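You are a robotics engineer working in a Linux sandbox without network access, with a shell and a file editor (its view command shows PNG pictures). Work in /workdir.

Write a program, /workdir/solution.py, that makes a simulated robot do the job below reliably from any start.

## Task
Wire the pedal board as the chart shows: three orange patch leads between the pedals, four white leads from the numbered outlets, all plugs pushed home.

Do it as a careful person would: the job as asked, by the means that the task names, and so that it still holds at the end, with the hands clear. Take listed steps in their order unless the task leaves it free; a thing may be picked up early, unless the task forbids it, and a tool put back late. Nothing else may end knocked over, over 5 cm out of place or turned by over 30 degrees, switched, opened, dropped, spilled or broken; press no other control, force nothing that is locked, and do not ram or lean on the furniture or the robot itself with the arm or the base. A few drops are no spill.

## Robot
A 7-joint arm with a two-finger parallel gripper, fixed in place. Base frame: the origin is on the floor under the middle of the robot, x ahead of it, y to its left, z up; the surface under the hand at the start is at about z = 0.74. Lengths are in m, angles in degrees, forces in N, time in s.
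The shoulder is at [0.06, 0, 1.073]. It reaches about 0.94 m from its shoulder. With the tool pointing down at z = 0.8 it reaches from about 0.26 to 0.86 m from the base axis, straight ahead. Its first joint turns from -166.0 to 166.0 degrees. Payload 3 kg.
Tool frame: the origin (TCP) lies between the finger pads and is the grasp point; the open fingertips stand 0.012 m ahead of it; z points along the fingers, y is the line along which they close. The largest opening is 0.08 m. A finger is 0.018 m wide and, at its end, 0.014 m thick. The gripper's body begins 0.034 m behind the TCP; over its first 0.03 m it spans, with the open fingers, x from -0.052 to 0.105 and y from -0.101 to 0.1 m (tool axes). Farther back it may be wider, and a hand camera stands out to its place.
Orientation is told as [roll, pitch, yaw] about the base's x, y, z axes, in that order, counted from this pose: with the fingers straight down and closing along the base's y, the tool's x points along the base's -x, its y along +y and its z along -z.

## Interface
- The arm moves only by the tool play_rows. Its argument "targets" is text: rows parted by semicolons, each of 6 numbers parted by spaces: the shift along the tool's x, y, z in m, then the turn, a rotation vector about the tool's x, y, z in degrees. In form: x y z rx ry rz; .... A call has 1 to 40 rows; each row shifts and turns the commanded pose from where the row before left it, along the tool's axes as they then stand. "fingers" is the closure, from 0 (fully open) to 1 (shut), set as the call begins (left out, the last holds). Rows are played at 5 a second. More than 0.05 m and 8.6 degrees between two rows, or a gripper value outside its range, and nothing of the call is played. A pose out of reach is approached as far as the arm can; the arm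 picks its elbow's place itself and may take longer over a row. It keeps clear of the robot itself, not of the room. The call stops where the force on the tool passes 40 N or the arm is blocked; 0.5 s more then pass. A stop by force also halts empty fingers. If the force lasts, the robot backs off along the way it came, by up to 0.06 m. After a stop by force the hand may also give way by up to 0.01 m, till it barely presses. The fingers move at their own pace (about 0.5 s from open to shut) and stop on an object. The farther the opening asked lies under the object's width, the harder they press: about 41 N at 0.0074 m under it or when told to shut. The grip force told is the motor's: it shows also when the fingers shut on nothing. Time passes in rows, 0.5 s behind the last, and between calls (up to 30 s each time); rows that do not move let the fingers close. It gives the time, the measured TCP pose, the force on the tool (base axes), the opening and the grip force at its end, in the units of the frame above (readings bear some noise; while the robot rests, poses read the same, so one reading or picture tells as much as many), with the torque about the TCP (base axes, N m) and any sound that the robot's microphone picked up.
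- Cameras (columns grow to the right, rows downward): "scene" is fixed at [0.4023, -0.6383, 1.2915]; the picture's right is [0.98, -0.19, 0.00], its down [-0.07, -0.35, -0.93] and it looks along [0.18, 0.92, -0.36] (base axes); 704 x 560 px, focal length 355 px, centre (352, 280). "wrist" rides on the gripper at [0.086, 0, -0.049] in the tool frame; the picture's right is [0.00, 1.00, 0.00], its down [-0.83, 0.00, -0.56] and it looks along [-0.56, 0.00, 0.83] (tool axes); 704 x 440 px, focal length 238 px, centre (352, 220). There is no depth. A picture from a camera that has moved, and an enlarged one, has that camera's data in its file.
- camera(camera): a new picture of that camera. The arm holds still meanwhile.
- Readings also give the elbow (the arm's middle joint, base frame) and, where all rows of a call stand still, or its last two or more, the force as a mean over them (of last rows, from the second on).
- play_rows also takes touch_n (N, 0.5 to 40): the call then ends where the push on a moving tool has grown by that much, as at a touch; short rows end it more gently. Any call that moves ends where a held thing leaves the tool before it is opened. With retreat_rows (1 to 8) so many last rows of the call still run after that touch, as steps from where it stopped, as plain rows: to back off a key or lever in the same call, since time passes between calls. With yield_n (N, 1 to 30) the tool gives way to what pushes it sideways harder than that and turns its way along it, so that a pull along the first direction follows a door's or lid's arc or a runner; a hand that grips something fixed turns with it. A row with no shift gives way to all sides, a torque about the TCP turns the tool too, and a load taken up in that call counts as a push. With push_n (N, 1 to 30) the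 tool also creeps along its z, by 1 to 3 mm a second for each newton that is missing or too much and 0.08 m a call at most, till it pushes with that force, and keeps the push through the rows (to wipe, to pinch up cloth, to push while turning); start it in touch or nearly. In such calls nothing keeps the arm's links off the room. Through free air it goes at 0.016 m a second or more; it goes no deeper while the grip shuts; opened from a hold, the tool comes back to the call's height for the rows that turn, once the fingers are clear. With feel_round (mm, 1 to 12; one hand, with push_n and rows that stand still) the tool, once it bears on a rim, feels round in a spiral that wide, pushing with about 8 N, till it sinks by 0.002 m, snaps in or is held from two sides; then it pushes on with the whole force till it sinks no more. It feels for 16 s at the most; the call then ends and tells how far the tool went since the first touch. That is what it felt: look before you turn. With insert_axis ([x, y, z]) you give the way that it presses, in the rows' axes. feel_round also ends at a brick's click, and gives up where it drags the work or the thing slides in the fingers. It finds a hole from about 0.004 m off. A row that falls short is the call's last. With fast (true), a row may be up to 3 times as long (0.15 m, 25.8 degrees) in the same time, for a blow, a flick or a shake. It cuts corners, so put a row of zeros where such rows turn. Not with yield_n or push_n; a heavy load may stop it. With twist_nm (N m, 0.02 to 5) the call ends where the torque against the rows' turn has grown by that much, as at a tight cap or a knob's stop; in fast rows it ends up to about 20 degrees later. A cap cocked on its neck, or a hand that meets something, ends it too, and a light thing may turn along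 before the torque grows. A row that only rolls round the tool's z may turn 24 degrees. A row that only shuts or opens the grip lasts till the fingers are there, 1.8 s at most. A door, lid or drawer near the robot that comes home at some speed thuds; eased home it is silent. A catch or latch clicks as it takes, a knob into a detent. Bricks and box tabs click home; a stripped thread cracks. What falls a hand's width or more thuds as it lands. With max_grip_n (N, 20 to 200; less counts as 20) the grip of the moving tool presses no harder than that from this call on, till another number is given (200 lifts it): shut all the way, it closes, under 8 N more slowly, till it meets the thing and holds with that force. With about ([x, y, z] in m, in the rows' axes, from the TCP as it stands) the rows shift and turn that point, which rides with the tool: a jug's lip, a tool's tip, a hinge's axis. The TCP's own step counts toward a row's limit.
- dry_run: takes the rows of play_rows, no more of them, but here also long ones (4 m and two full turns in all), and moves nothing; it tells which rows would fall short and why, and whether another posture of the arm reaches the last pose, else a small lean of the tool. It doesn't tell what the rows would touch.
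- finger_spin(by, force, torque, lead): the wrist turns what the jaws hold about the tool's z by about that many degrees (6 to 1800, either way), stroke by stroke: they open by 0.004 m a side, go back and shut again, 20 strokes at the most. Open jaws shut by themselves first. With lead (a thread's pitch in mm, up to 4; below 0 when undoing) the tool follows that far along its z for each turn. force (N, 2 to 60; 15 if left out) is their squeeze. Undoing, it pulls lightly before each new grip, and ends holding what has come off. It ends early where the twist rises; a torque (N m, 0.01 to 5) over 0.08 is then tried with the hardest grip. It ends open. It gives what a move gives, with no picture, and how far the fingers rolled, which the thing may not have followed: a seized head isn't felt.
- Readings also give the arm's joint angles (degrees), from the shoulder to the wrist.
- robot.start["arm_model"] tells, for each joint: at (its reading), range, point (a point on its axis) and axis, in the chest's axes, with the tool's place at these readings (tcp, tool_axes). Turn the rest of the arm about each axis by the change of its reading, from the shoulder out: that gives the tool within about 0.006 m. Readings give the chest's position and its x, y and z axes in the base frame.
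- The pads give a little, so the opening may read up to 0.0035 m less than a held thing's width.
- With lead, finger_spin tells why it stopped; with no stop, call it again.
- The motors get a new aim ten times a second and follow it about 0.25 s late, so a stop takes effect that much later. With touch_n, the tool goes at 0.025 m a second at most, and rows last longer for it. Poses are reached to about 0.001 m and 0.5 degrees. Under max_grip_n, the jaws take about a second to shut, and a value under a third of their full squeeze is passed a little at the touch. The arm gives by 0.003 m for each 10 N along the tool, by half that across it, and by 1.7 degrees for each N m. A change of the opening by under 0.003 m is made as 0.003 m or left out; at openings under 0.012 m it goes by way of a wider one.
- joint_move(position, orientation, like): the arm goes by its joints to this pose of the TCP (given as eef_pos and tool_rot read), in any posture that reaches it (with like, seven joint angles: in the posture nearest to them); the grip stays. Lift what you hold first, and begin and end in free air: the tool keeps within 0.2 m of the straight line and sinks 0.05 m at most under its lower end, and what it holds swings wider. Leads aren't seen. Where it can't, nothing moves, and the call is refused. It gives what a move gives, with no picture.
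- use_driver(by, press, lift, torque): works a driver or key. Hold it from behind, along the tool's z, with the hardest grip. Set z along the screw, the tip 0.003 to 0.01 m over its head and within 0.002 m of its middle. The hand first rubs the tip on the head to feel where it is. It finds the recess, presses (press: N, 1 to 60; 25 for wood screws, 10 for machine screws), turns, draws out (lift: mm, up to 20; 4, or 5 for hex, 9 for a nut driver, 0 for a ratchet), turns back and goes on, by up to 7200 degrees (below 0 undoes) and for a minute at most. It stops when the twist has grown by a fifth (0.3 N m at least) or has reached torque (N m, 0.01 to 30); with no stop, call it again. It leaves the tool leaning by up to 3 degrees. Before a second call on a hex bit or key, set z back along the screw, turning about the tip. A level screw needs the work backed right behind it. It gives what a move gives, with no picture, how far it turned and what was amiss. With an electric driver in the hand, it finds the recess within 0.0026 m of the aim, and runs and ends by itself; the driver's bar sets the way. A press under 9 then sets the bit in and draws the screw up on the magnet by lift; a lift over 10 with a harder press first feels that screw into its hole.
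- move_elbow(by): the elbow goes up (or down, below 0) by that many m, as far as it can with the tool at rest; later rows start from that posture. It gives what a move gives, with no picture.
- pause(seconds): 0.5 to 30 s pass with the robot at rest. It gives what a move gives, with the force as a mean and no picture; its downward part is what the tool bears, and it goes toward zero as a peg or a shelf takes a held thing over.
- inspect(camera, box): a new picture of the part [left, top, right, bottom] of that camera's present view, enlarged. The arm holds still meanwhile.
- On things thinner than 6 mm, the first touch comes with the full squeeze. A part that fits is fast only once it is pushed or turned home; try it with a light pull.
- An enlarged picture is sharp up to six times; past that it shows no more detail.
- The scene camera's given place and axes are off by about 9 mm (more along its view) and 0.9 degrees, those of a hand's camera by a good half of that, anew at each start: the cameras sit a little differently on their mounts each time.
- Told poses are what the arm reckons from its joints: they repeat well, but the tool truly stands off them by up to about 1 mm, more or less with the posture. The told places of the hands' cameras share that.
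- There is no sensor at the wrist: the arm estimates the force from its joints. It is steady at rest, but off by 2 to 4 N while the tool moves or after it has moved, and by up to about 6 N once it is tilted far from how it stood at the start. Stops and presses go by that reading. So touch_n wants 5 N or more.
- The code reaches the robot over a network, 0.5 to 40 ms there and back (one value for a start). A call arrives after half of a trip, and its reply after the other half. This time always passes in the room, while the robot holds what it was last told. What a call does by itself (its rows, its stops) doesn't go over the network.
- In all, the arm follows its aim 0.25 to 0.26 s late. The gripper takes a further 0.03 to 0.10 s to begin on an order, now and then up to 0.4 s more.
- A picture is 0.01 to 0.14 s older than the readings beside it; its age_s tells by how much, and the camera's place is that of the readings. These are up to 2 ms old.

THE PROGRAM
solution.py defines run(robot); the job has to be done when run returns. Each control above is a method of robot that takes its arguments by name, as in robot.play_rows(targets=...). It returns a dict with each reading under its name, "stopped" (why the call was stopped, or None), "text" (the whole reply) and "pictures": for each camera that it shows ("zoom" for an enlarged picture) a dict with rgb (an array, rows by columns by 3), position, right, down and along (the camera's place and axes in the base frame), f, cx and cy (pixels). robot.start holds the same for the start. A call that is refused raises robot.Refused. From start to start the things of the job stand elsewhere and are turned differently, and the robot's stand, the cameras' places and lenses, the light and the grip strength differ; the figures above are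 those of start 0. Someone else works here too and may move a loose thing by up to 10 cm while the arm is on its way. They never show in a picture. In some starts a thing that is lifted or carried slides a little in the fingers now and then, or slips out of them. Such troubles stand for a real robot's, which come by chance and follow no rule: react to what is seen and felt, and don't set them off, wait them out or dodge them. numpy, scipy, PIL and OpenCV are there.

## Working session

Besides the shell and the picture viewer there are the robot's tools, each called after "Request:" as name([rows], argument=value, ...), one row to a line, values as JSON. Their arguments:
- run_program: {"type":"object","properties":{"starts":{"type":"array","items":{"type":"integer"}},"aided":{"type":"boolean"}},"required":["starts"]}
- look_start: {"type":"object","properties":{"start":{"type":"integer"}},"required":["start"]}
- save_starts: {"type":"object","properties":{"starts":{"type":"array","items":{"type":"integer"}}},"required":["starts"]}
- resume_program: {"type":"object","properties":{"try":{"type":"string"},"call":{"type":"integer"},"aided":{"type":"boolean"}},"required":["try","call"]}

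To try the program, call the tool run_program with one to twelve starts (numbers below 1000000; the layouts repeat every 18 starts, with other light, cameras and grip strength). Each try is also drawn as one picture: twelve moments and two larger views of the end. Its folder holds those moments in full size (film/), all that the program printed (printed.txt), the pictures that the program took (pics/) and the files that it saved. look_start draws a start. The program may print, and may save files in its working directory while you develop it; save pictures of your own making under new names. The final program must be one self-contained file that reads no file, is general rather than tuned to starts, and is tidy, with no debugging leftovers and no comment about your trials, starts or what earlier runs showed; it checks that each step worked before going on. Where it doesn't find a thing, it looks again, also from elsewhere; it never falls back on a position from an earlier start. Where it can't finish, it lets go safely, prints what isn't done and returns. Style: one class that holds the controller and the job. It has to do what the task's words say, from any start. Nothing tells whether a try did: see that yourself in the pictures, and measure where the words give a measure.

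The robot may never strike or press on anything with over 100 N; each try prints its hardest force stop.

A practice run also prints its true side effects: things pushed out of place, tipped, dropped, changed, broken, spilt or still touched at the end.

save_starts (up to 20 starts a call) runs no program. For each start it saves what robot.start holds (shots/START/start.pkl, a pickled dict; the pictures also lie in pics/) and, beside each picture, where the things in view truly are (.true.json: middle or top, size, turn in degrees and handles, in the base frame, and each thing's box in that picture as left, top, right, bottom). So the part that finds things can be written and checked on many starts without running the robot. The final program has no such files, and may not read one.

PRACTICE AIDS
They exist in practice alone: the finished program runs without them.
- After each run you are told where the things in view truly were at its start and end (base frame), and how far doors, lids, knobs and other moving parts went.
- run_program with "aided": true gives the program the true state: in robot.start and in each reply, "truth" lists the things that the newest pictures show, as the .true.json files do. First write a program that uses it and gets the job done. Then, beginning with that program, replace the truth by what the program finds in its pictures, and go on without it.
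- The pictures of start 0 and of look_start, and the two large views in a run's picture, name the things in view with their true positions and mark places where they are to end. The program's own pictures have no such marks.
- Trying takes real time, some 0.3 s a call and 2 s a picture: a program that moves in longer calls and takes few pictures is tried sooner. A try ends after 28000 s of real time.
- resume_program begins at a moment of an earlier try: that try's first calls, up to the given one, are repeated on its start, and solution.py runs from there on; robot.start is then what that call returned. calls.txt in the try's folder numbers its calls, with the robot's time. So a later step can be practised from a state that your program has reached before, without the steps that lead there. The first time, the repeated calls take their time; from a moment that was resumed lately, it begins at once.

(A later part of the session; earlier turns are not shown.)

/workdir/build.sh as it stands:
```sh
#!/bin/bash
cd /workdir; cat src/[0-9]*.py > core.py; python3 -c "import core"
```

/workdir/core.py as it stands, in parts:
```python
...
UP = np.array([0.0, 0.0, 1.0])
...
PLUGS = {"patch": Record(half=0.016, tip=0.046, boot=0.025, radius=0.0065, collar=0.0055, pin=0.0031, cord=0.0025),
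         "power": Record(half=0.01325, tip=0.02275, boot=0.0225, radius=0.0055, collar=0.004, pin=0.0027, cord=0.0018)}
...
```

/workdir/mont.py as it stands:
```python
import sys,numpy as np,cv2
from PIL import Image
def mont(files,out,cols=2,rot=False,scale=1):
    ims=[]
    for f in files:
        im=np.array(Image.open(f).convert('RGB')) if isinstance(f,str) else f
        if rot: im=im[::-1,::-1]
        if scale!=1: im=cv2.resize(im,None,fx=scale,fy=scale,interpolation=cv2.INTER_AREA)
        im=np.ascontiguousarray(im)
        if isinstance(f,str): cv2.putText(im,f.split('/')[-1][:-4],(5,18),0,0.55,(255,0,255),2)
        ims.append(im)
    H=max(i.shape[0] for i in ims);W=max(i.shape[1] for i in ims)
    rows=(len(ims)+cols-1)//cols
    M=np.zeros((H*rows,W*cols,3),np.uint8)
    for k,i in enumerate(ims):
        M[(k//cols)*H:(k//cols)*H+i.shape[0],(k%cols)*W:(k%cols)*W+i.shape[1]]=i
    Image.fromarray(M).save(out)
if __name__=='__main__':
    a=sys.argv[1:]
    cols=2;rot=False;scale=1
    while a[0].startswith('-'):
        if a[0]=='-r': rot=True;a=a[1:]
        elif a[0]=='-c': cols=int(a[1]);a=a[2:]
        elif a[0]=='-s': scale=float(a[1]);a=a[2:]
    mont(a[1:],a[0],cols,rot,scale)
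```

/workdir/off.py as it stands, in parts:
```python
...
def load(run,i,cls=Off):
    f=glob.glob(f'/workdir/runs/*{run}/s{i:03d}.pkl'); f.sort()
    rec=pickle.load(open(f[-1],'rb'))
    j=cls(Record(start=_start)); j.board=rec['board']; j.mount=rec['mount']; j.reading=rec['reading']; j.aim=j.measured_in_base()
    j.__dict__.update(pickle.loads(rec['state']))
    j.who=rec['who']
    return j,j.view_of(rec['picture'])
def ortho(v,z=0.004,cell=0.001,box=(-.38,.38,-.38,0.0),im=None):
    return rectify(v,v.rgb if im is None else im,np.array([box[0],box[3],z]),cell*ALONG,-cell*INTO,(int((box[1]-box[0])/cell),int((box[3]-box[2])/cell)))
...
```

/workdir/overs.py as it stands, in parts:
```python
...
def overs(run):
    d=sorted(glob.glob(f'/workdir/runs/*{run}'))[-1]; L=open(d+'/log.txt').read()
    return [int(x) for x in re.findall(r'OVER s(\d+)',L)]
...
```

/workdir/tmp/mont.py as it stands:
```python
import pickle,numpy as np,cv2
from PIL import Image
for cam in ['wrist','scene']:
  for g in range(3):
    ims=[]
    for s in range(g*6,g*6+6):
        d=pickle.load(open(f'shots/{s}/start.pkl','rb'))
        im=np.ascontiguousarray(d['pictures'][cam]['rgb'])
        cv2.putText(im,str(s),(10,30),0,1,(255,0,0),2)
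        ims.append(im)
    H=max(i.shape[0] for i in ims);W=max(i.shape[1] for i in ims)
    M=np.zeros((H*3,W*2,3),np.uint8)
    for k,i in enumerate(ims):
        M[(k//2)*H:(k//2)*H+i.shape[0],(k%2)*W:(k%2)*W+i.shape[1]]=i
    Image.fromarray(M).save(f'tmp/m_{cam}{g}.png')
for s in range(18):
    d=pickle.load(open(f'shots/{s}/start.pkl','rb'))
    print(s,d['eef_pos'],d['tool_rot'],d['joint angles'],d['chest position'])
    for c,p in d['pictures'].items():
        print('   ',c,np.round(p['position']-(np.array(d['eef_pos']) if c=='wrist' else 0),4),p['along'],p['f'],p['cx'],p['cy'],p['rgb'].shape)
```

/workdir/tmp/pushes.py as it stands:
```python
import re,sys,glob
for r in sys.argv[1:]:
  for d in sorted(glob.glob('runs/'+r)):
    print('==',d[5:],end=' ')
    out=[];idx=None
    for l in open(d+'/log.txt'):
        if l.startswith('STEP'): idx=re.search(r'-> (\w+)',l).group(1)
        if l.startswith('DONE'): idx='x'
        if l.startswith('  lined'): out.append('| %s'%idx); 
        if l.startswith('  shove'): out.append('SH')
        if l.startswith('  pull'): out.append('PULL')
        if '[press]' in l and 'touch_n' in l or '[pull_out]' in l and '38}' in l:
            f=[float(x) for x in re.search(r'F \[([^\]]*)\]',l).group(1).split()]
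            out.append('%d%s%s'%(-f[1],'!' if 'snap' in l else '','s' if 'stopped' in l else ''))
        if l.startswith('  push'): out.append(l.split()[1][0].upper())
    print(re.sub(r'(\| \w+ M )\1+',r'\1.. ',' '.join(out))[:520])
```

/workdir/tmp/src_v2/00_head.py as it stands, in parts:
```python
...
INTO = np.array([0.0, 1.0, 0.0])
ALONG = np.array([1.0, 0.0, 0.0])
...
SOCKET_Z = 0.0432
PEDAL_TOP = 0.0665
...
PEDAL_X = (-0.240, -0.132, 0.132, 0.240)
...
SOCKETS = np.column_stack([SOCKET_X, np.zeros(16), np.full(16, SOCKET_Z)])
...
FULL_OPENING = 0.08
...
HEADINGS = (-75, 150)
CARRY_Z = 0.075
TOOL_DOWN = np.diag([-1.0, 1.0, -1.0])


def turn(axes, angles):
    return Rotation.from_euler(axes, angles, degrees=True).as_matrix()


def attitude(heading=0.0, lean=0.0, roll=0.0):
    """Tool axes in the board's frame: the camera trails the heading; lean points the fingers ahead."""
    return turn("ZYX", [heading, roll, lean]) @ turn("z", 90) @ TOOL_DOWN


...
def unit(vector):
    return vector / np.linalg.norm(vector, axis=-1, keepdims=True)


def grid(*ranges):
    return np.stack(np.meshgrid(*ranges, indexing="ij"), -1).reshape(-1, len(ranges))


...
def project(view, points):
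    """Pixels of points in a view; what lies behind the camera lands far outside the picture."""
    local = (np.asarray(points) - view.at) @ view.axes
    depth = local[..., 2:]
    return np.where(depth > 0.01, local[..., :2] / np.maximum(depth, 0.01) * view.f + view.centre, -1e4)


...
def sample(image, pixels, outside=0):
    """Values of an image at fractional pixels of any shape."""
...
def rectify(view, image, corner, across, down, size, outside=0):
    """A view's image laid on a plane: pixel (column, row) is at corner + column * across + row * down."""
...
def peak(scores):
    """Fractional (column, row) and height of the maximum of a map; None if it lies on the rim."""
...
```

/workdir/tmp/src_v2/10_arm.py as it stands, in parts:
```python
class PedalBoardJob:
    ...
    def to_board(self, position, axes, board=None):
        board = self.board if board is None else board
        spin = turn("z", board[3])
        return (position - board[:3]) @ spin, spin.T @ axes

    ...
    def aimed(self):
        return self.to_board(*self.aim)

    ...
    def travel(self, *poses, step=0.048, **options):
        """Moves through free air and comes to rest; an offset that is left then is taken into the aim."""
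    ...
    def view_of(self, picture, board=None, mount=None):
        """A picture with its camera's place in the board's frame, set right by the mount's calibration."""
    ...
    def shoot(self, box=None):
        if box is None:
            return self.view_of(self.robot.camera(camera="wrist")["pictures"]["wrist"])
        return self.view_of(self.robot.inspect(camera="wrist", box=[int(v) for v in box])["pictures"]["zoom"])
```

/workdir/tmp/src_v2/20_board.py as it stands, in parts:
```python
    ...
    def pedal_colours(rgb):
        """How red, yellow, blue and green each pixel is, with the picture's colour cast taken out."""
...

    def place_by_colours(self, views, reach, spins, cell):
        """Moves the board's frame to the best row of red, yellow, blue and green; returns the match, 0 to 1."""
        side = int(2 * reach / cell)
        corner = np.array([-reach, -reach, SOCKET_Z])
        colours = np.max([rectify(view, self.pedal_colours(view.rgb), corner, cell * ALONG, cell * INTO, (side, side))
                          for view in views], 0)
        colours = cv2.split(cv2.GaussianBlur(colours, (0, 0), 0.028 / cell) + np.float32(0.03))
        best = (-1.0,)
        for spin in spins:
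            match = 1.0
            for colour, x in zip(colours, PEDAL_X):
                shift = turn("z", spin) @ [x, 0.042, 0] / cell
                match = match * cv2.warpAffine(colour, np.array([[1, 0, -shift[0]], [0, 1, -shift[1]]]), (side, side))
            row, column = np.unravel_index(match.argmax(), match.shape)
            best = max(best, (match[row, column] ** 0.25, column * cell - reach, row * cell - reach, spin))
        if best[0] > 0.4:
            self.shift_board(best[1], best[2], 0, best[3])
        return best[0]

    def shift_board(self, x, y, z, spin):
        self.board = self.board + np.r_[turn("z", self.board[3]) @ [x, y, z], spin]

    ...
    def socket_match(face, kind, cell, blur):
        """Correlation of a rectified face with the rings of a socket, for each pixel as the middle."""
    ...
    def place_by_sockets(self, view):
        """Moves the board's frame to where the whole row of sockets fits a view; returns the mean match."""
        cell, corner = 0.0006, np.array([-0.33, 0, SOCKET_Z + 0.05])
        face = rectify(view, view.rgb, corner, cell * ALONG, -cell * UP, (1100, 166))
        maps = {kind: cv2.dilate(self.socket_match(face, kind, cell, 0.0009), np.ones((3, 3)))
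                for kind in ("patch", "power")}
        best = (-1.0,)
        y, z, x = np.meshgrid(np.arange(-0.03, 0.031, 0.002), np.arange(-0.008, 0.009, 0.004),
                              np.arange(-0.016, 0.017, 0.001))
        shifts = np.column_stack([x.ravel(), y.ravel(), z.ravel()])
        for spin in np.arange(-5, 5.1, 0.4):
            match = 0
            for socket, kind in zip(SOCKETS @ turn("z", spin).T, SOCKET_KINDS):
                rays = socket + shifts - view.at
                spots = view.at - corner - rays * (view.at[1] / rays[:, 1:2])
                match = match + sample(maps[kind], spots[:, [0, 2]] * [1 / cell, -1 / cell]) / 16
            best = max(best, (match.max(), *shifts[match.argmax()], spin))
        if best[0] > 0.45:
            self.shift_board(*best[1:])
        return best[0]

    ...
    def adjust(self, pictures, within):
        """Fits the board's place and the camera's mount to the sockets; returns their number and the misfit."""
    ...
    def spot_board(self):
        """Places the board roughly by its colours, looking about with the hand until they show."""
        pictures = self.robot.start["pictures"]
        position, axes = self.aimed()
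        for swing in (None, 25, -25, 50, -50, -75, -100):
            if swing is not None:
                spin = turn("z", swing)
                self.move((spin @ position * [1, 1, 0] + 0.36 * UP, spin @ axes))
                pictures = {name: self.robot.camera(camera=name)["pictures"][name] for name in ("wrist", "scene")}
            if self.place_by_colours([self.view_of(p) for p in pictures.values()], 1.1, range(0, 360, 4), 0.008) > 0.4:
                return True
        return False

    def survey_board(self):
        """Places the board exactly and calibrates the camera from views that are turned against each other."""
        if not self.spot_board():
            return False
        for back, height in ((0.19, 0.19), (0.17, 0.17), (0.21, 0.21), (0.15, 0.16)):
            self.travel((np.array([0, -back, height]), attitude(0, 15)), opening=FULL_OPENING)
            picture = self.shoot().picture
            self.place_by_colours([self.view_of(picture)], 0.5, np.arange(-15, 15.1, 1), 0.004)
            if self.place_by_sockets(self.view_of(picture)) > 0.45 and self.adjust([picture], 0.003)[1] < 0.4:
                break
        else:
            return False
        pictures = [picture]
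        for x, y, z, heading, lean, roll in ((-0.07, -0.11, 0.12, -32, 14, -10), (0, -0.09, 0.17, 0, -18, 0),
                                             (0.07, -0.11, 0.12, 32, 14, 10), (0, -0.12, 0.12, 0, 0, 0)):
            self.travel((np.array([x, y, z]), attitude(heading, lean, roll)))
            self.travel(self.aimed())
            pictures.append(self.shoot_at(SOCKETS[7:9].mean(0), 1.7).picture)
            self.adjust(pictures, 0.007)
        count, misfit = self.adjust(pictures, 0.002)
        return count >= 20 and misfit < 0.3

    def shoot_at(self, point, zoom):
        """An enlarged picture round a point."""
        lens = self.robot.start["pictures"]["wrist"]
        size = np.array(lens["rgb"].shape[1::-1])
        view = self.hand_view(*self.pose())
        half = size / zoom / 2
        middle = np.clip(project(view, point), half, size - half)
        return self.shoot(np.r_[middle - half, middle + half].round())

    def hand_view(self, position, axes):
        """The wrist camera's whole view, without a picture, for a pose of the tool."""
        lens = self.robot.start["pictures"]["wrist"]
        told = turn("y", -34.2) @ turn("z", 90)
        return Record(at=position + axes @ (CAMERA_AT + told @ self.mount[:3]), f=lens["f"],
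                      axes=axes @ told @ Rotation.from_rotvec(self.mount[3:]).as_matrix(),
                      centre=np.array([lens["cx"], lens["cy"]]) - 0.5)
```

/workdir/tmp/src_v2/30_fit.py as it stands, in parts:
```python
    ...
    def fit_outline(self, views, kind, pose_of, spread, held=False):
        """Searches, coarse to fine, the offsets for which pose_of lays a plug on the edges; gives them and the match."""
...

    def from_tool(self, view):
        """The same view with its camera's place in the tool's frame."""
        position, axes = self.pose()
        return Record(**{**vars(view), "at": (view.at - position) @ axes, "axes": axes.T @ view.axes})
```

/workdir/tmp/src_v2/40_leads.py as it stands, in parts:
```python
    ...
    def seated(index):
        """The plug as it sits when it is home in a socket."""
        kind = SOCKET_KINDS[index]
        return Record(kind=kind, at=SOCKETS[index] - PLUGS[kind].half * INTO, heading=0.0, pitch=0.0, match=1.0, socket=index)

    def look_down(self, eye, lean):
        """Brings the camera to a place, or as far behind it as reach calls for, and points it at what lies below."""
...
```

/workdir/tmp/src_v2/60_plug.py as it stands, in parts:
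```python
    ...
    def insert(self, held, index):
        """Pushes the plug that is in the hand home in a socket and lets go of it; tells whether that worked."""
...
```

View /workdir/tmp/a.png

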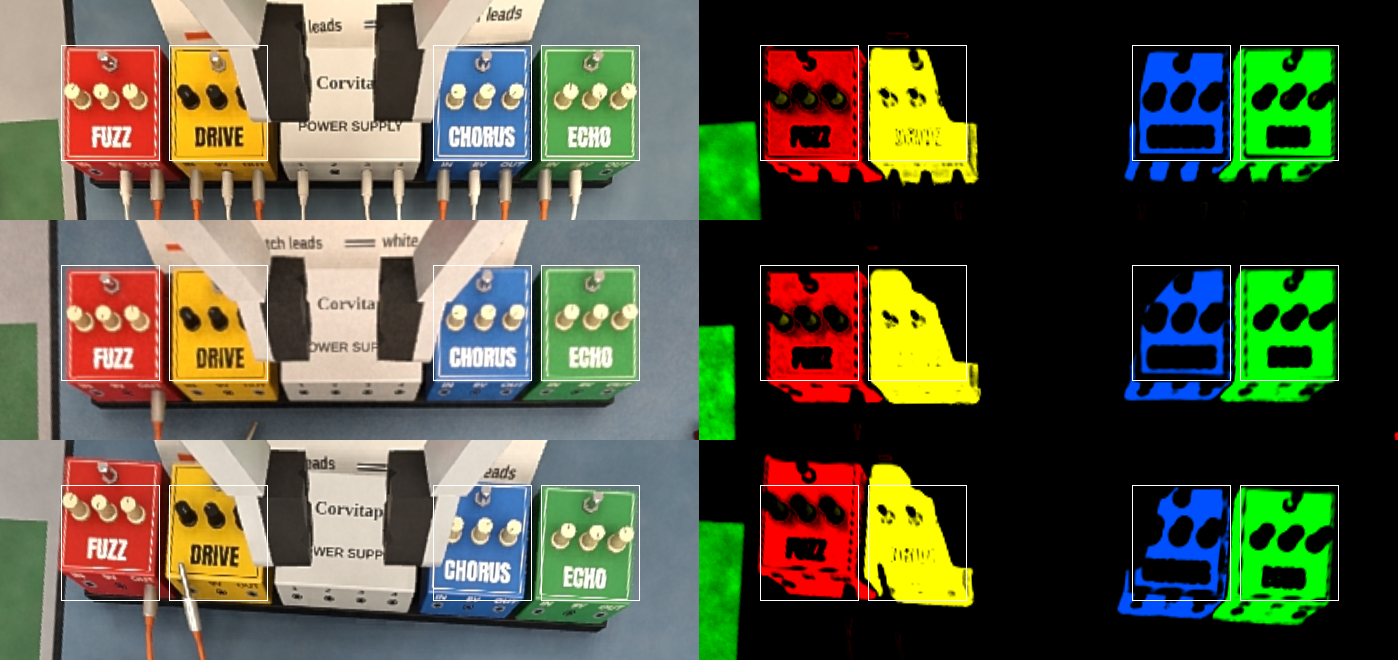

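```bash
cd /workdir && cat > tmp/creep.py <<'EOF'
import sys,re; sys.path.insert(0,'/workdir')
from off import *
def strip(v): return ortho(v,z=PEDAL_TOP,cell=0.0005,box=(-.35,.35,-.06,0.16)).min(2).astype(np.float32)
for r in sys.argv[1:]:
  for d in sorted(glob.glob('runs/'+r)):
    run=d[5:]; ref=None; out=[]; last=np.zeros(4); ev=''; F=0; b0=None
    for l in open(d+'/log.txt'):
        m=re.match(r'STEP (\w+) .* -> (\w+)',l)
        if m: ev=m.group(1)[:2]+m.group(2); F=0
        if l.startswith('  shove'): ev+='h'
        m=re.search(r'F \[\s*(\S+)\s+(\S+)\s+(\S+?)\s*\]',l)
        if m: F=max(F,-float(m.group(2)))
        m=re.match(r'OVER s(\d+)',l)
        if m:
            j,v=load(run,int(m.group(1)))
            if b0 is None: b0=j.board
            S=strip(j.view_of(v.picture,b0))
            if ref is None: ref=S; continue
            sh=[]
            for x in (-0.24,0.24):
                c=int((x+.35)/.0005); T=ref[255:315,c-85:c+85]
                p=peak(cv2.matchTemplate(S[255-100:315+100,c-85-100:c+85+100],T,cv2.TM_CCOEFF_NORMED))
                sh+=list((p[0]-100)*[.5,-.5]) if p is not None and p[1]>.5 else [np.nan]*2
            sh=np.array(sh); dd=sh-last; last=sh
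            out.append('%s/%d%s'%(ev,F,'' if np.abs(dd).max()<0.8 else '[L%.0f,%.1f R%.1f]'%(dd[0],dd[1],dd[3])))
            if np.isnan(sh).any() or len(out)>16: break
    print(run[9:],' '.join(out))
EOF
python3 tmp/creep.py '010_start5*' '010_start6*'; python3 tmp/pushes.py '010_start57' | head -30
```

```text
54 ta13/15 ta12/17 ta9/13[L0,-0.9 R-0.3] ta11/17[L-0,1.1 R0.6] ta5/11[L1,-0.9 R0.6] ta10/20[L-2,1.2 R-0.4] ta6/7 ta4/16 ta2/20 ta3/15 ta1/13[L-0,0.5 R1.0] ta7/9 ta14/13[L0,-1.4 R-1.2] ta8/4[L-1,1.8 R0.7] tu8/1[L1,-0.5 R0.7] tu8/2 tu8/3[L1,-0.3 R-0.8]
55 ta12/16 ta13/14[L-0,-0.8 R-0.3] ta2/16 ta3/15[L0,0.9 R0.3] ta6/16[L0,-0.1 R-0.8] ta4/7 ta11/16 ta9/14 ta14/18 ta10/15[L0,0.7 R1.3] ta5/9[L-0,-1.1 R-1.3] ta8/13 ta1/16 tu7/1[L-1,1.1 R0.7] tu7/0[L-3,-4.2 R-31.9] tu7/0 sw7/5
56 ta2/14 ta3h/18[L-4,27.3 R-1.6] lo3/0[L-0,-0.6 R-1.2] tu3/1[L15,-12.6 R15.1] tu3/1[L0,4.1 R-0.5] tu3/2[Lnan,nan R-0.1]
57 ta2/8[L2,-1.1 R-1.2] ta3h/25[L-2,4.5 R0.1] ta13/10 ta12/15 ta11/16 ta9/13[L-0,0.3 R0.8] ta6/16[L1,-1.0 R-0.8] ta4/11 ta1h/16 ta10/9 ta5/14 ta14/8 ta8/15 ta7/17[L-1,0.6 R0.8]
58 ta12/17 ta13/13 ta2h/20 ta3/10 ta4/13 ta6/14 ta14/17 ta10h/27 ta5/17 ta11/16 ta9/1 tu9/2 ta9/1 tu9/1 tu9/1[Lnan,nan R-3.3]
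59 ta3/11[L0,-0.9 R-0.4] ta2/16 ta13/17 ta12h/22 ta4/14 ta6/17 ta9/9 tu11/1[Lnan,nan Rnan]
60 ta3/9 ta2/18 ta1/14 ta11/16 ta9/15 ta5/19[L-0,-0.9 R0.1] ta10/12 ta4/2 ta7/11 ta4/3 ta4/2 ta6h/33[L-1,8.3 R0.5] tu4/1[Lnan,nan Rnan]
61 ta13/9 ta12/9 ta11/8[L-0,-0.8 R-0.4] ta9/18 ta6/10 ta4/18 ta3/14 ta2/15 ta10h/19 ta5h/23 ta14/19[L0,-0.9 R-0.5] tu10/14 tu8/1 tu10/0 tu10/0 ta10/0 sw10h/26
62 ta12h/33[L-1,0.1 R-0.3] ta13/10[L1,-2.1 R-2.0] ta2/18[L1,1.2 R1.8] ta3h/29[L-1,1.3 R0.5] ta4/17 ta6/17[L-0,-2.1 R-1.4] ta14/13[L0,1.2 R1.3] ta8/15 ta11/14[L-1,0.8 R0.4] ta9/8 ta5/14 ta10/11 ta1/19 tu7/2[Lnan,nan Rnan]
65 ta2/16 lo3/0 tu3/1 ta3h/29[L-0,1.1 R-0.4] ta13/13 ta12/21 ta9/9 ta11/9 ta5/16 ta10/0 ta10/9[L-1,0.8 R0.4] ta1/8 lo7/0[L-1,-0.0 R-0.6] tu7/1[L0,-0.3 R0.2] ta7/0 ta7/1 ta7/0
68 ta13/20 ta12/17 ta11/13 ta9/9 ta2/18 ta3/10[L1,-0.2 R-1.2] ta6/14[L-0,0.3 R1.2] ta4/13 ta10/10[L-0,-0.9 R-0.0] ta5/16 ta14/12 tu8/1 ta1/15 ta7/16 tu8/1 ta8/18
== 010_start57 | 2 8! H | 3 22 23 23 SH 20 24 25 24! H | 13 10! H | 12 14 15! H | 11 15 16! H | 9 9 13! H | 6 16 15! H | 4 11 11! H | 1 9 15 14 SH 16! H | 10 9! H | 5 9 14! H | 14 8! H | 8 15 12! H | 7 14 17 16! H -9 -10 -9 -1 PULL | x 10 10! H -11 -8 2 -1 PULL | x 15 15! H
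```

```bash
cd /workdir && python3 - <<'EOF'
import re
p='src/20_board.py'; s=open(p).read()
s=s.replace("corner = np.array([-reach, -reach, SOCKET_Z])","corner = np.array([-reach, -reach, PEDAL_TOP])")
s=s.replace("[x, 0.042, 0] / cell","[x, 0.04, 0] / cell")
a=s.index("    def survey_board(self):"); b=s.index("    def shoot_at(self")
s=s[:a]+'''    def survey_board(self):
        """Places the board exactly and calibrates the camera from views that are turned against each other."""
        if not self.spot_board():
            return False
        self.look_down(OVERVIEW, -22)
        above = self.shoot().picture
        self.place_by_colours([self.view_of(above)], 0.5, np.arange(-20, 20.1, 1), 0.004)
        for back, height in ((0.18, 0.17), (0.16, 0.15), (0.2, 0.2)):
            self.travel((np.array([0, -back, height]), attitude(0, 15)), opening=FULL_OPENING)
            picture = self.shoot().picture
            if self.place_by_sockets(self.view_of(picture)) > 0.5 and self.adjust([picture], 0.003)[1] < 0.4:
                break
        else:
            return False
        pictures = [picture]
        for x, y, z, heading, lean, roll in ((-0.07, -0.11, 0.12, -32, 14, -10), (0, -0.09, 0.17, 0, -18, 0),
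                                             (0.07, -0.11, 0.12, 32, 14, 10), (0, -0.12, 0.12, 0, 0, 0)):
            self.travel((np.array([x, y, z]), attitude(heading, lean, roll)))
            self.travel(self.aimed())
            pictures.append(self.shoot_at(SOCKETS[7:9].mean(0), 1.7).picture)
            self.adjust(pictures, 0.007)
        count, misfit = self.adjust(pictures, 0.002)
        self.names = [self.name_patch(self.view_of(above), x, 0) for x in PEDAL_X[::3]]
        return count >= 24 and misfit < 0.3

    @staticmethod
    def name_patch(view, x, margin):
        """The part of a pedal's top that bears its name, with a margin of some millimetres."""
        corner = np.array([x - 0.042 - margin / 1000, 0.034 + margin / 1000, PEDAL_TOP])
        patch = rectify(view, view.rgb, corner, 0.0005 * ALONG, -0.0005 * INTO, (168 + 4 * margin, 64 + 4 * margin))
        return cv2.GaussianBlur(patch.astype(np.float32), (0, 0), 1.5)

    def name_shifts(self, view):
        """How far the names of the two outer pedals lie from their places; None if they don't show near them."""
        shifts = []
        for x, name in zip(PEDAL_X[::3], self.names):
            found = peak(cv2.matchTemplate(self.name_patch(view, x, 20), name, cv2.TM_CCOEFF_NORMED))
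            if found is None or found[1] < 0.6:
                return None
            shifts.append((found[0] - 40) * [0.0005, -0.0005])
        return np.array(shifts)

    def follow_board(self, picture):
        """Moves the board's frame along if a picture from above shows that the board has been moved; tells so."""
        before = self.board
        shifts = self.name_shifts(self.view_of(picture))
        if shifts is not None and np.abs(shifts).max() < 0.0028:
            return False
        if shifts is None:
            self.place_by_colours([self.view_of(picture)], 0.55, np.arange(-45, 45.1, 1), 0.004)
        for _ in range(2):
            shifts = self.name_shifts(self.view_of(picture))
            if shifts is None:
                self.board = before
                return False
            self.shift_board(*shifts.mean(0), 0, np.degrees((shifts[1, 1] - shifts[0, 1]) / (2 * PEDAL_X[3])))
        return True

'''+s[b:]
s=s.replace("if best[0] > 0.45:\n            self.shift_board(*best[1:])","if best[0] > 0.5:\n            self.shift_board(*best[1:])")
open(p,'w').write(s)
p='src/00_head.py'; s=open(p).read()
s=s.replace("CARRY_Z = 0.075\n","CARRY_Z = 0.075\nOVERVIEW = np.array([0.0, -0.17, 0.4])\n")
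open(p,'w').write(s)
EOF
./build.sh; cat > tmp/t2.py <<'EOF'
import sys,re; sys.path.insert(0,'/workdir')
from off import *
from overs import overs
rng=np.random.default_rng(0)
for d in sorted(glob.glob('runs/010_*')):
    run=d[5:]; O=overs(run); j,v=load(run,O[0]); b0=j.board.copy(); m=j.mount.copy(); out=[]
    j.mount=np.zeros(6)
    for t in range(2):
        j.board=b0+np.r_[rng.normal(size=2)*0.04,0,rng.normal()*5]; c=j.place_by_colours([j.view_of(v.picture)],0.5,np.arange(-20,20.1,1),0.004)
        out.append('%.2f %s'%(c,np.r_[j.to_board(j.board[:3],np.eye(3),b0)[0][:2]*1e3,j.board[3]-b0[3]].round(0)))
    if run.endswith('71'):
        for k in range(4):
            b=j.board.copy(); p=load(run,k)[1].picture; print('   71 low',k,'%.2f'%j.place_by_sockets(j.view_of(p)),j.adjust([p],0.003)); j.board=b; j.mount=np.zeros(6)
        continue
    j.mount=m; j.board=b0; j.names=[j.name_patch(j.view_of(v.picture),x,0) for x in PEDAL_X[::3]]
    for k,o in enumerate(O[1:19]):
        p=load(run,o)[1].picture
        if j.follow_board(p): out.append('#%d%s'%(k+1,np.r_[j.to_board(j.board[:3],np.eye(3),b0)[0][:2]*1e3,j.board[3]-b0[3]].round(1)))
        elif j.name_shifts(j.view_of(p)) is None: out.append('#%d?'%(k+1))
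    print(run[9:],' '.join(out))
EOF
python3 tmp/t2.py
```

```text
54 0.49 [ -4. -21.   1.] 0.49 [ -7. -18.   1.] #18?
55 0.54 [ -3. -19.   1.] 0.55 [ -3. -18.   1.] #15? #16? #17? #18?
56 0.52 [ -6. -19.   1.] 0.52 [ -7. -20.   0.] #2? #3? #4? #5? #6? #7? #8? #9? #10? #11? #12? #13? #14? #15? #16? #17? #18?
57 0.45 [ -3. -27.   0.] 0.45 [ -1. -25.   1.] #2[-0.5  1.1 -0.5]
58 0.36 [22. 29. -4.] 0.36 [-12. -39.   1.] #15? #16? #17? #18?
59 0.54 [ 10. -11.   1.] 0.54 [ 10. -11.   2.] #8? #9[-51.6 -10.1 -19.3]
60 0.39 [-15. -22.   4.] 0.38 [78.  7.  8.] #12[-1.4  4.3 -0.9] #13? #14? #15? #16? #17? #18?
61 0.47 [ -8. -25.   0.] 0.47 [ -8. -23.   1.]
62 0.47 [ -3. -24.   1.] 0.47 [ -5. -22.   0.] #14? #15? #16? #17? #18?
65 0.51 [ -8. -19.   1.] 0.51 [ -7. -19.   2.] #13?
68 0.46 [ -5. -29.  -0.] 0.45 [ -8. -30.  -0.]
   71 low 0 0.40 (0, inf)
   71 low 1 0.42 (0, inf)
   71 low 2 0.42 (0, inf)
   71 low 3 0.40 (0, inf)
```

```bash
cd /workdir && python3 - <<'EOF'
p='src/20_board.py'; s=open(p).read()
a=s.index("    def place_by_colours("); b=s.index("    def shift_board(")
s=s[:a]+'''    def place_by_colours(self, views):
        """Moves the board's frame to the best row of red, yellow, blue and green; tells whether there is one."""
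        reach, cell = 1.1, 0.008
        side = int(2 * reach / cell)
        corner = np.array([-reach, -reach, SOCKET_Z])
        colours = np.max([rectify(view, self.pedal_colours(view.rgb), corner, cell * ALONG, cell * INTO, (side, side))
                          for view in views], 0)
        colours = cv2.split(cv2.GaussianBlur(colours, (0, 0), 0.028 / cell) + np.float32(0.03))
        best = (-1.0,)
        for spin in range(0, 360, 4):
            match = 1.0
            for colour, x in zip(colours, PEDAL_X):
                shift = turn("z", spin) @ [x, 0.042, 0] / cell
                match = match * cv2.warpAffine(colour, np.array([[1, 0, -shift[0]], [0, 1, -shift[1]]]), (side, side))
            row, column = np.unravel_index(match.argmax(), match.shape)
            best = max(best, (match[row, column] ** 0.25, column * cell - reach, row * cell - reach, spin))
        if best[0] > 0.4:
            self.shift_board(best[1], best[2], 0, best[3])
        return best[0] > 0.4

    def place_by_pedals(self, view):
        """Moves the board's frame to where the pedals' outlines fit their colours in a view; tells whether they do."""
        colours = cv2.split(cv2.morphologyEx(self.pedal_colours(view.rgb), cv2.MORPH_CLOSE, np.ones((9, 9))))
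        across, deep = np.linspace(-0.042, 0.042, 4), np.linspace(0.005, 0.106, 4)
        inside = np.vstack([grid(across, deep, [PEDAL_TOP]), grid(across, [0], [0.031])])
        best = np.zeros(3)
        for step, count, blur in ((0.012, 12, 5), (0.003, 5, 2), (0.001, 3, 1.5)):
            offsets = best + grid(*[np.arange(-count, count + 1)] * 3) * [step, step, step / 0.24]
            shift, spin = offsets[:, :1] + 1j * offsets[:, 1:2], np.exp(1j * offsets[:, 2:])
            match = 0
            for colour, x in zip(colours, PEDAL_X):
                outside = np.vstack([grid(across, [0.118], [PEDAL_TOP]), grid(across, [0], [0.015]),
                                     grid([0.054 * np.sign(x)], deep, [PEDAL_TOP])])
                for points, sign in ((inside, 1), (outside, -1)):
                    flat = shift + spin * (x + points[:, 0] + 1j * points[:, 1])
                    spots = np.stack(np.broadcast_arrays(flat.real, flat.imag, points[:, 2]), -1)
                    match = match + sign * sample(cv2.GaussianBlur(colour, (0, 0), blur), project(view, spots)).mean(1) / 4
            best = offsets[match.argmax()]
        if match.max() > 0.4:
            self.shift_board(best[0], best[1], 0, np.degrees(best[2]))
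        return match.max()

'''+s[b:]
s=s.replace("if self.place_by_colours([self.view_of(p) for p in pictures.values()], 1.1, range(0, 360, 4), 0.008) > 0.4:","if self.place_by_colours([self.view_of(picture) for picture in pictures.values()]):")
s=s.replace("self.place_by_colours([self.view_of(above)], 0.5, np.arange(-20, 20.1, 1), 0.004)","self.place_by_pedals(self.view_of(above))")
s=s.replace("self.place_by_colours([self.view_of(picture)], 0.55, np.arange(-45, 45.1, 1), 0.004)","self.place_by_pedals(self.view_of(picture))")
open(p,'w').write(s)
s=open('tmp/t2.py').read()
s=s.replace("j.place_by_colours([j.view_of(v.picture)],0.5,np.arange(-20,20.1,1),0.004)","j.place_by_pedals(j.view_of(v.picture))")
s=s.replace("        continue\n","""        ims=[]
        for k in (1,3):
            vv=j.view_of(load(run,k)[1].picture); face=rectify(vv,vv.rgb,np.array([-0.33,0,SOCKET_Z+0.04]),0.0005*ALONG,-0.0005*UP,(1320,150)); ims.append(face)
            for kind in PLUGS: ims.append(cv2.cvtColor((np.clip(j.socket_match(face,kind,0.0005,0.0009),0,1)*255).astype(np.uint8),cv2.COLOR_GRAY2RGB))
        mont(ims,'/workdir/tmp/a.png',1); continue
""")
open('tmp/t2.py','w').write(s)
EOF
./build.sh; time python3 tmp/t2.py
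```

```text
54 0.56 [-1.  2.  1.] 0.56 [-1.  2.  1.] #18?
55 0.66 [-1.  1.  0.] 0.66 [-2.  1.  0.] #15[ -4.6 -18.   -3.3]
56 0.62 [-2.  1.  0.] 0.62 [-2.  1.  0.] #2[-5.5 12.6 -3.6] #3? #4[ 63.  -50.6  15.7] #9[ 68.4 -52.9  16.6] #13[ 72.7 -55.9  17.8] #16[ 74.4 -33.5  23.6]
57 0.53 [ 3. -4. -0.] 0.53 [ 4. -4. -0.] #2[-0.5  1.1 -0.5]
58 0.42 [ 6. -2.  0.] 0.41 [ 6. -2.  0.] #15[ 13.5 -29.8   6.5] #16[ 13.2 -16.3   8.1] #17[ 14.1 -13.1   8.6]
59 0.65 [8. 5. 0.] 0.65 [8. 5. 1.] #8[-52.2 -10.1 -19.3]
60 0.48 [-5. -5.  0.] 0.48 [-5. -5. -0.] #12[-1.4  4.3 -0.9] #13? #14? #15? #16? #17? #18?
61 0.55 [ 0. -2.  1.] 0.55 [-0. -1.  1.]
62 0.53 [4. 1. 0.] 0.53 [ 3.  1. -0.] #14? #15[ -83.1 -130.8  -22.1] #16? #17[ -81.3 -131.2  -22. ] #18[ -83.2 -130.7  -22.1]
65 0.57 [-2.  0.  0.] 0.57 [-2.  1.  1.] #13?
68 0.52 [ 6. -7. -0.] 0.52 [ 6. -7. -0.]
   71 low 0 0.65 (9, np.float64(0.0281689266659221))
   71 low 1 0.63 (12, np.float64(0.03803664107819538))
   71 low 2 0.66 (4, inf)
   71 low 3 0.65 (13, np.float64(0.03787073025366651))
real	0m31.253s
user	0m29.139s
sys	0m2.741s
```

View /workdir/tmp/a.png

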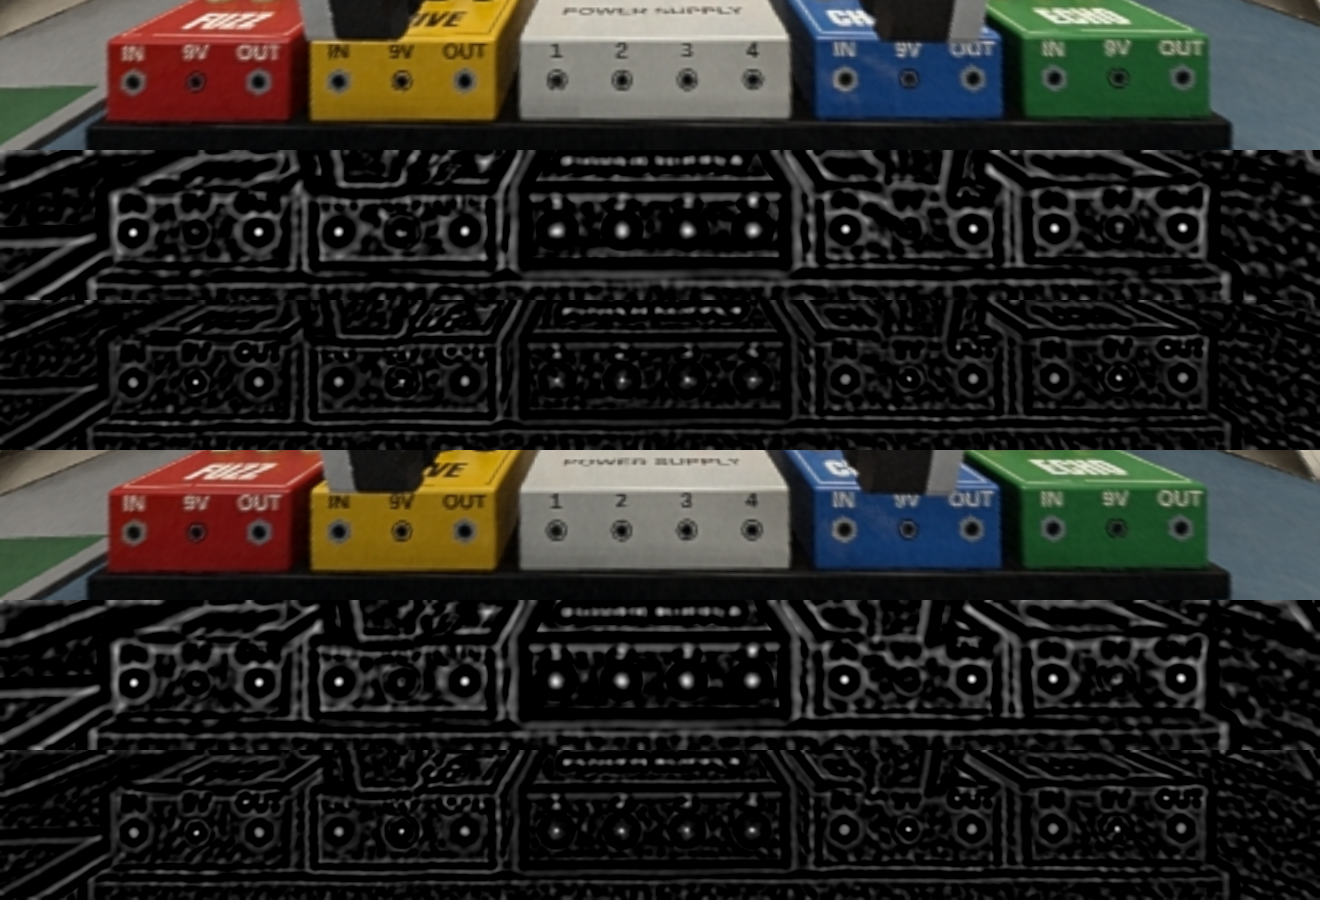

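```bash
cd /workdir && python3 - <<'EOF'
p='src/30_fit.py'; s=open(p).read()
s=s.replace('''    def from_tool(self''','''    def fit_seated(self, view, index):
        """How far the plug in a socket stands out from its home; None if no plug shows there."""
        plug = self.seated(index)
        pin = PLUGS[plug.kind].tip - PLUGS[plug.kind].half

        def pose_of(offsets):
            out = np.clip(0.002 + offsets[:, :1], -0.008, pin)
            axes = unit(INTO + np.radians(offsets[:, 3:]) @ [ALONG, UP] * (1 + 3 * np.maximum(out, 0) / pin))
            return SOCKETS[index] + offsets[:, 1:3] @ [ALONG, UP] - (out + PLUGS[plug.kind].half) * axes, axes

        offsets, match = self.fit_outline([view], plug.kind, pose_of, (pin / 3, 0.001, 0.0002, 0.7, 0.7))
        self.dbg = match, offsets
        return 0.002 + offsets[0] if match > 0.25 else None

    def from_tool(self''')
open(p,'w').write(s)
EOF
./build.sh; cat > tmp/t3.py <<'EOF'
import sys,re; sys.path.insert(0,'/workdir')
from off import *
for d in sorted(glob.glob('runs/010_*'))[:-1]:
    run=d[5:]; out=[]; n=0; n2=[]
    for l in open(d+'/log.txt'):
        m=re.match(r'STEP (\w+) .* -> (\w+)',l)
        if m:
            if m.group(1)!='take' : n+=1
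            if n>0 and run[-2:] not in('68','65'): break
            idx=int(m.group(2))
        m=re.match(r'\s+shot (\d+) (let_go|before_shove)',l)
        if m:
            j,v=load(run,int(m.group(1))); r=j.fit_seated(v,idx)
            out.append('%d%s:%s(%.2f)'%(idx,'h'*(m.group(2)!='let_go'),r and round(r*1e3,1),j.dbg[0]))
        if len(out)>15: break
    print(run[9:],' '.join(out))
j,v=load('010_start57',2); print('empty',[(j.fit_seated(v,i),round(j.dbg[0],2)) for i in (5,6,7,8,9,10)])
EOF
time python3 tmp/t3.py
```

```text
54 13:0.3(0.68) 12:-0.5(0.72) 9:-1.3(0.63) 11:-0.6(0.70) 5:0.9(0.71) 10:-0.7(0.70) 6:0.5(0.68) 4:-1.5(0.70) 2:-0.9(0.72) 3:-0.8(0.68) 1:-0.4(0.71) 7:-0.2(0.68) 14:0.8(0.72)
55 12:0.6(0.73) 13:-1.0(0.73) 2:-0.7(0.71) 3:-1.2(0.69) 6:-0.7(0.71) 4:0.5(0.74) 11:-0.8(0.75) 9:-0.4(0.69) 14:-0.9(0.74) 10:-0.1(0.71) 5:-0.3(0.68) 8:-0.6(0.70) 1:-0.6(0.72)
56 2:-0.3(0.74) 3h:-8.2(0.34) 3:-7.5(0.31)
57 2:-0.3(0.71) 3h:2.0(0.62) 3:-2.8(0.66) 13:-0.4(0.69) 12:-0.1(0.66) 11:-2.3(0.70) 9:-3.3(0.65) 6:-2.2(0.67) 4:-3.6(0.71) 1h:-3.1(0.70) 1:-2.2(0.74) 10:-1.1(0.68) 5:-3.1(0.69) 14:0.6(0.71) 8:-2.9(0.66) 7:-1.6(0.68)
58 12:-1.3(0.70) 13:-1.2(0.70) 2h:3.0(0.63) 2:1.0(0.71) 3:0.2(0.72) 4:-0.9(0.70) 6:-0.0(0.68) 14:0.3(0.70) 10h:4.3(0.66) 10:0.1(0.69) 5:-0.6(0.70) 11:0.1(0.73)
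59 3:0.2(0.68) 2:-0.8(0.72) 13:0.7(0.71) 12h:2.5(0.65) 12:0.6(0.71) 4:0.7(0.72) 6:-0.7(0.69) 9:0.0(0.69)
60 3:-0.8(0.67) 2:-0.7(0.68) 1:-1.1(0.71) 11:-0.7(0.71) 9:-0.8(0.65) 5:-0.7(0.63) 10:-0.9(0.70) 7:-2.0(0.63) 6h:2.1(0.53) 6:-2.4(0.62)
61 13:0.1(0.67) 12:-0.7(0.66) 11:-0.8(0.68) 9:-0.7(0.61) 6:0.2(0.65) 4:-0.4(0.69) 3:1.0(0.69) 2:0.4(0.67) 10h:8.3(0.63) 10:6.8(0.69) 5h:2.5(0.57) 5:0.2(0.68) 14:-1.3(0.70)
62 12h:2.1(0.59) 12:-1.2(0.68) 13:-1.1(0.70) 2:0.9(0.69) 3h:0.9(0.63) 3:0.2(0.67) 4:-0.2(0.70) 6:-0.8(0.69) 14:-1.9(0.72) 8:-1.2(0.68) 11:-0.4(0.71) 9:-1.1(0.68) 5:0.4(0.72) 10:-1.2(0.70) 1:-1.2(0.72)
65 2:-1.7(0.73) 3h:4.1(0.62) 3:-0.5(0.65) 13:0.8(0.70) 12:0.9(0.69) 9:-0.3(0.67) 11:0.5(0.72) 5:-1.2(0.67) 10:None(0.20) 10:-1.1(0.71) 1:-2.3(0.70) 7:None(0.16)
68 13:0.2(0.68) 12:-0.9(0.71) 11:0.2(0.72) 9:-0.5(0.66) 2:-0.7(0.72) 3:-1.4(0.72) 6:-0.7(0.68) 4:-1.1(0.71) 10:-0.9(0.74) 5:-0.9(0.70) 14:0.1(0.73) 1:-0.8(0.74) 7:-1.9(0.70) 8:-0.4(0.70) 8:None(0.00) 8:-1.6(0.65)
empty [(None, np.float64(0.18)), (None, np.float64(0.17)), (None, np.float64(0.17)), (None, np.float64(0.18)), (None, np.float64(0.14)), (None, np.float64(0.16))]
real	0m45.218s
user	0m37.255s
sys	0m4.507s
```

```bash
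cd /workdir && awk '/^OVER/{n++} n==8||n==10' runs/010_start60/log.txt | grep -v "shot\|OVER\|look_" | cut -c1-140; cat > tmp/t4.py <<'EOF'
import sys,re; sys.path.insert(0,'/workdir')
from off import *
R=[]
def fit(j,views,held,spread):
    def pose_of(offsets):
        lean = np.radians(held.lean + offsets[:, 3])
        return held.at + offsets[:, :3], np.column_stack([-np.cos(lean), np.zeros_like(lean), np.sin(lean)])
    o,m=j.fit_outline(views, held.kind, pose_of, spread, held=True); return np.r_[(held.at+o[:3])*1e3,held.lean+o[3],m]
for run in ('54','55','56','58','60','61','65','68'):
    L=open(f'runs/010_start{run}/log.txt').read(); S=[int(x) for x in re.findall(r'shot (\d+) line_up',L)]
    for a in S[:22:2]:
        j,v=load('010_start'+run,a); j2,v2=load('010_start'+run,a+1)
        if j2.who!='line_up': continue
        h=j.dheld; V=[j.from_tool(v),j2.from_tool(v2)]
        both=fit(j,V,h,(0.002,0.0006,0.0015,5)); f=[fit(j,[w],h,(0.003,0.0006,0.002,11)) for w in V]
        d=[x-both for x in f]; R.append(np.abs(d))
        if max(np.abs(d)[:,2].max()/0.5,np.abs(d)[:,3].max()/2.5)>1 or both[4]<0.45: print(run,a,h.kind,both,f[0],f[1])
print(np.median(R,0),len(R))
EOF
time python3 tmp/t4.py
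```

```text
STEP take po(-151,-72,5.5|17 m1.00) -> 4 cost 8.6 s68 cpu 1.5
  close po(-150,-72,5.5|16 m0.99)
  plan cost 6.1 lean 0 skew 0 slide 46 open 13 back 28
    [take] t235 n4 at [-149.3  -74.2   77.1] err [ 0.2 -0.4 -0.2] 0.1 F [-0. -0.  1.] gap 13.0 q4 99 r5
  lying po(-150,-72,4.8|16,1 m0.53)
  plan cost 6.3 lean 0 skew 0 slide 49 open 13 back 28
    [take] t236 n3 at [-136.6 -120.6   42.6] err [-0.5  0.2  0.3] 0.2 F [ 0. -2.  0.] gap 13.0 q4 110 r6
    [take] t238 n1 at [-136.1 -121.    12.7] err [ 0.  -0.2  0.4] 0.2 F [-1. -1.  1.] gap 13.0 q4 108 {'touch_n': 10} r20
    [take] t239 n1 at [-136.5 -121.    12.7] err [-0.4 -0.2  0.4] 0.1 F [-2. -1.  2.] gap 18.9 q4 108 r10
    [take] t240 n2 at [-137.7 -113.1   12.5] err [ 12.  -39.4   0.2] 0.2 F [-1. -2.  2.] gap 18.9 q4 106 {'touch_n': 15} stopped in row 1: t
    [take] t241 n1 at [-137.7 -113.1   12.6] err [0.  0.  0.1] 0.1 F [-1. -2.  2.] gap 1.5 q4 106 r12
    [let_go] t242 n1 at [-137.7 -113.1   12.6] err [-0.  -0.   0.1] 0.0 F [-1. -2.  2.] gap 19.6 q4 106 r11
    [let_go] t243 n4 at [-136.2 -121.1   99.8] err [-0.7 -0.5 -0.2] 0.1 F [-1. -0.  0.] gap 19.6 q4 111 r12
  take None gap 19.6
RESULT 4 False t 243 real 1256
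STEP take po(-151,-72,5.5|18 m0.98) -> 4 cost 13.3 s81 cpu 2.3
  close po(-149,-74,5.5|16 m0.83)
  plan cost 14.8 lean 0 skew 0 slide 58 open 13 back 28
    [take] t284 n4 at [-147.6  -75.3   77.6] err [0.8 0.1 0.3] 0.3 F [-1. -1.  1.] gap 13.2 q4 99 r7
  lying po(-150,-72,5.6|17,-0 m0.42)
  plan cost 15.7 lean 0 skew 0 slide 58 open 13 back 28
    [take] t286 n3 at [-132.9 -129.9   41.6] err [ 0.1 -0.3 -0.7] 0.2 F [-0. -0.  2.] gap 13.2 q4 112 r8
    [take] t287 n1 at [-133.3 -129.2   12.5] err [-0.3  0.3  0.2] 0.1 F [-0. -3.  6.] gap 13.2 q4 110 {'touch_n': 10} r18
    [take] t288 n1 at [-133.4 -129.2   12.5] err [-0.4  0.3  0.2] 0.1 F [-2. -1.  3.] gap 19.1 q4 110 r12
    [take] t289 n2 at [-134.2 -124.    12.6] err [ 15.5 -50.1   0.3] 0.1 F [-2. -1.  1.] gap 19.1 q4 109 {'touch_n': 15} stopped in row 1: t
    [take] t290 n1 at [-134.2 -124.1   12.6] err [-0.1 -0.1  0. ] 0.0 F [-2. -1.  0.] gap 2.0 q4 109 r13
    [let_go] t291 n1 at [-134.2 -124.1   12.6] err [-0.1 -0.1  0. ] 0.0 F [-2. -0.  0.] gap 18.9 q4 109 r9
    [let_go] t292 n4 at [-132.7 -129.4   99.8] err [-0.2  0.  -0.2] 0.0 F [-2.  1.  1.] gap 18.9 q4 113 r13
  take None gap 18.9
RESULT 4 False t 292 real 1596
54 27 power [-2.89  0.26  9.01 -0.31  0.44] [-1.91  0.66  8.55 -0.    0.59] [-1.74  0.1   8.39  0.19  0.6 ]
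54 67 power [-7.64  0.37  9.36 -1.41  0.48] [-4.63  0.03  7.74 -0.19  0.58] [-5.31  0.51  8.15 -0.44  0.55]
56 19 patch [-4.02  0.78  4.04 13.2   0.27] [ 1.59  1.09  5.63 27.61  0.41] [ 1.44  0.89  5.57 27.41  0.45]
58 112 power [-2.65 -1.49  7.59  0.19  0.6 ] [-2.99 -1.52  7.79  0.3   0.64] [-2.18 -1.43  8.83  5.2   0.54]
60 38 power [-2.74 -0.06  7.82  0.44  0.54] [-3.09 -0.06  7.87  0.22  0.63] [-3.18  0.03  8.39 -0.07  0.67]
60 93 power [-4.38  0.39  8.72 -0.41  0.49] [-3.15  0.44  7.9   0.12  0.61] [-3.43  0.18  8.42 -0.18  0.58]
61 43 power [-0.84  0.32  9.99 12.5   0.43] [-1.31  0.36 10.21 12.18  0.55] [-0.47  0.23 10.34 12.38  0.55]
61 84 patch [-2.62  0.05  7.02 -0.62  0.6 ] [-2.44 -0.13  7.03 -0.4   0.75] [-1.69  0.32  6.42 -0.38  0.77]
65 25 patch [-10.35   1.19   6.33  -1.33   0.6 ] [-11.76   1.27   6.98  -1.72   0.61] [-10.52   1.14   6.49  -1.36   0.63]
68 35 power [-10.04   0.24   7.93   0.46   0.49] [-11.19   0.23   8.63   0.05   0.46] [-10.6    0.28   8.24   0.19   0.53]
68 51 patch [-8.    0.46 10.58 11.55  0.46] [-8.69  0.59 11.11 11.5   0.61] [-9.34  0.3  11.03 11.53  0.53]
[[0.23 0.07 0.15 0.09 0.05]
 [0.18 0.07 0.14 0.09 0.06]] 79
real	1m17.740s
user	1m9.669s
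sys	0m6.997s
```

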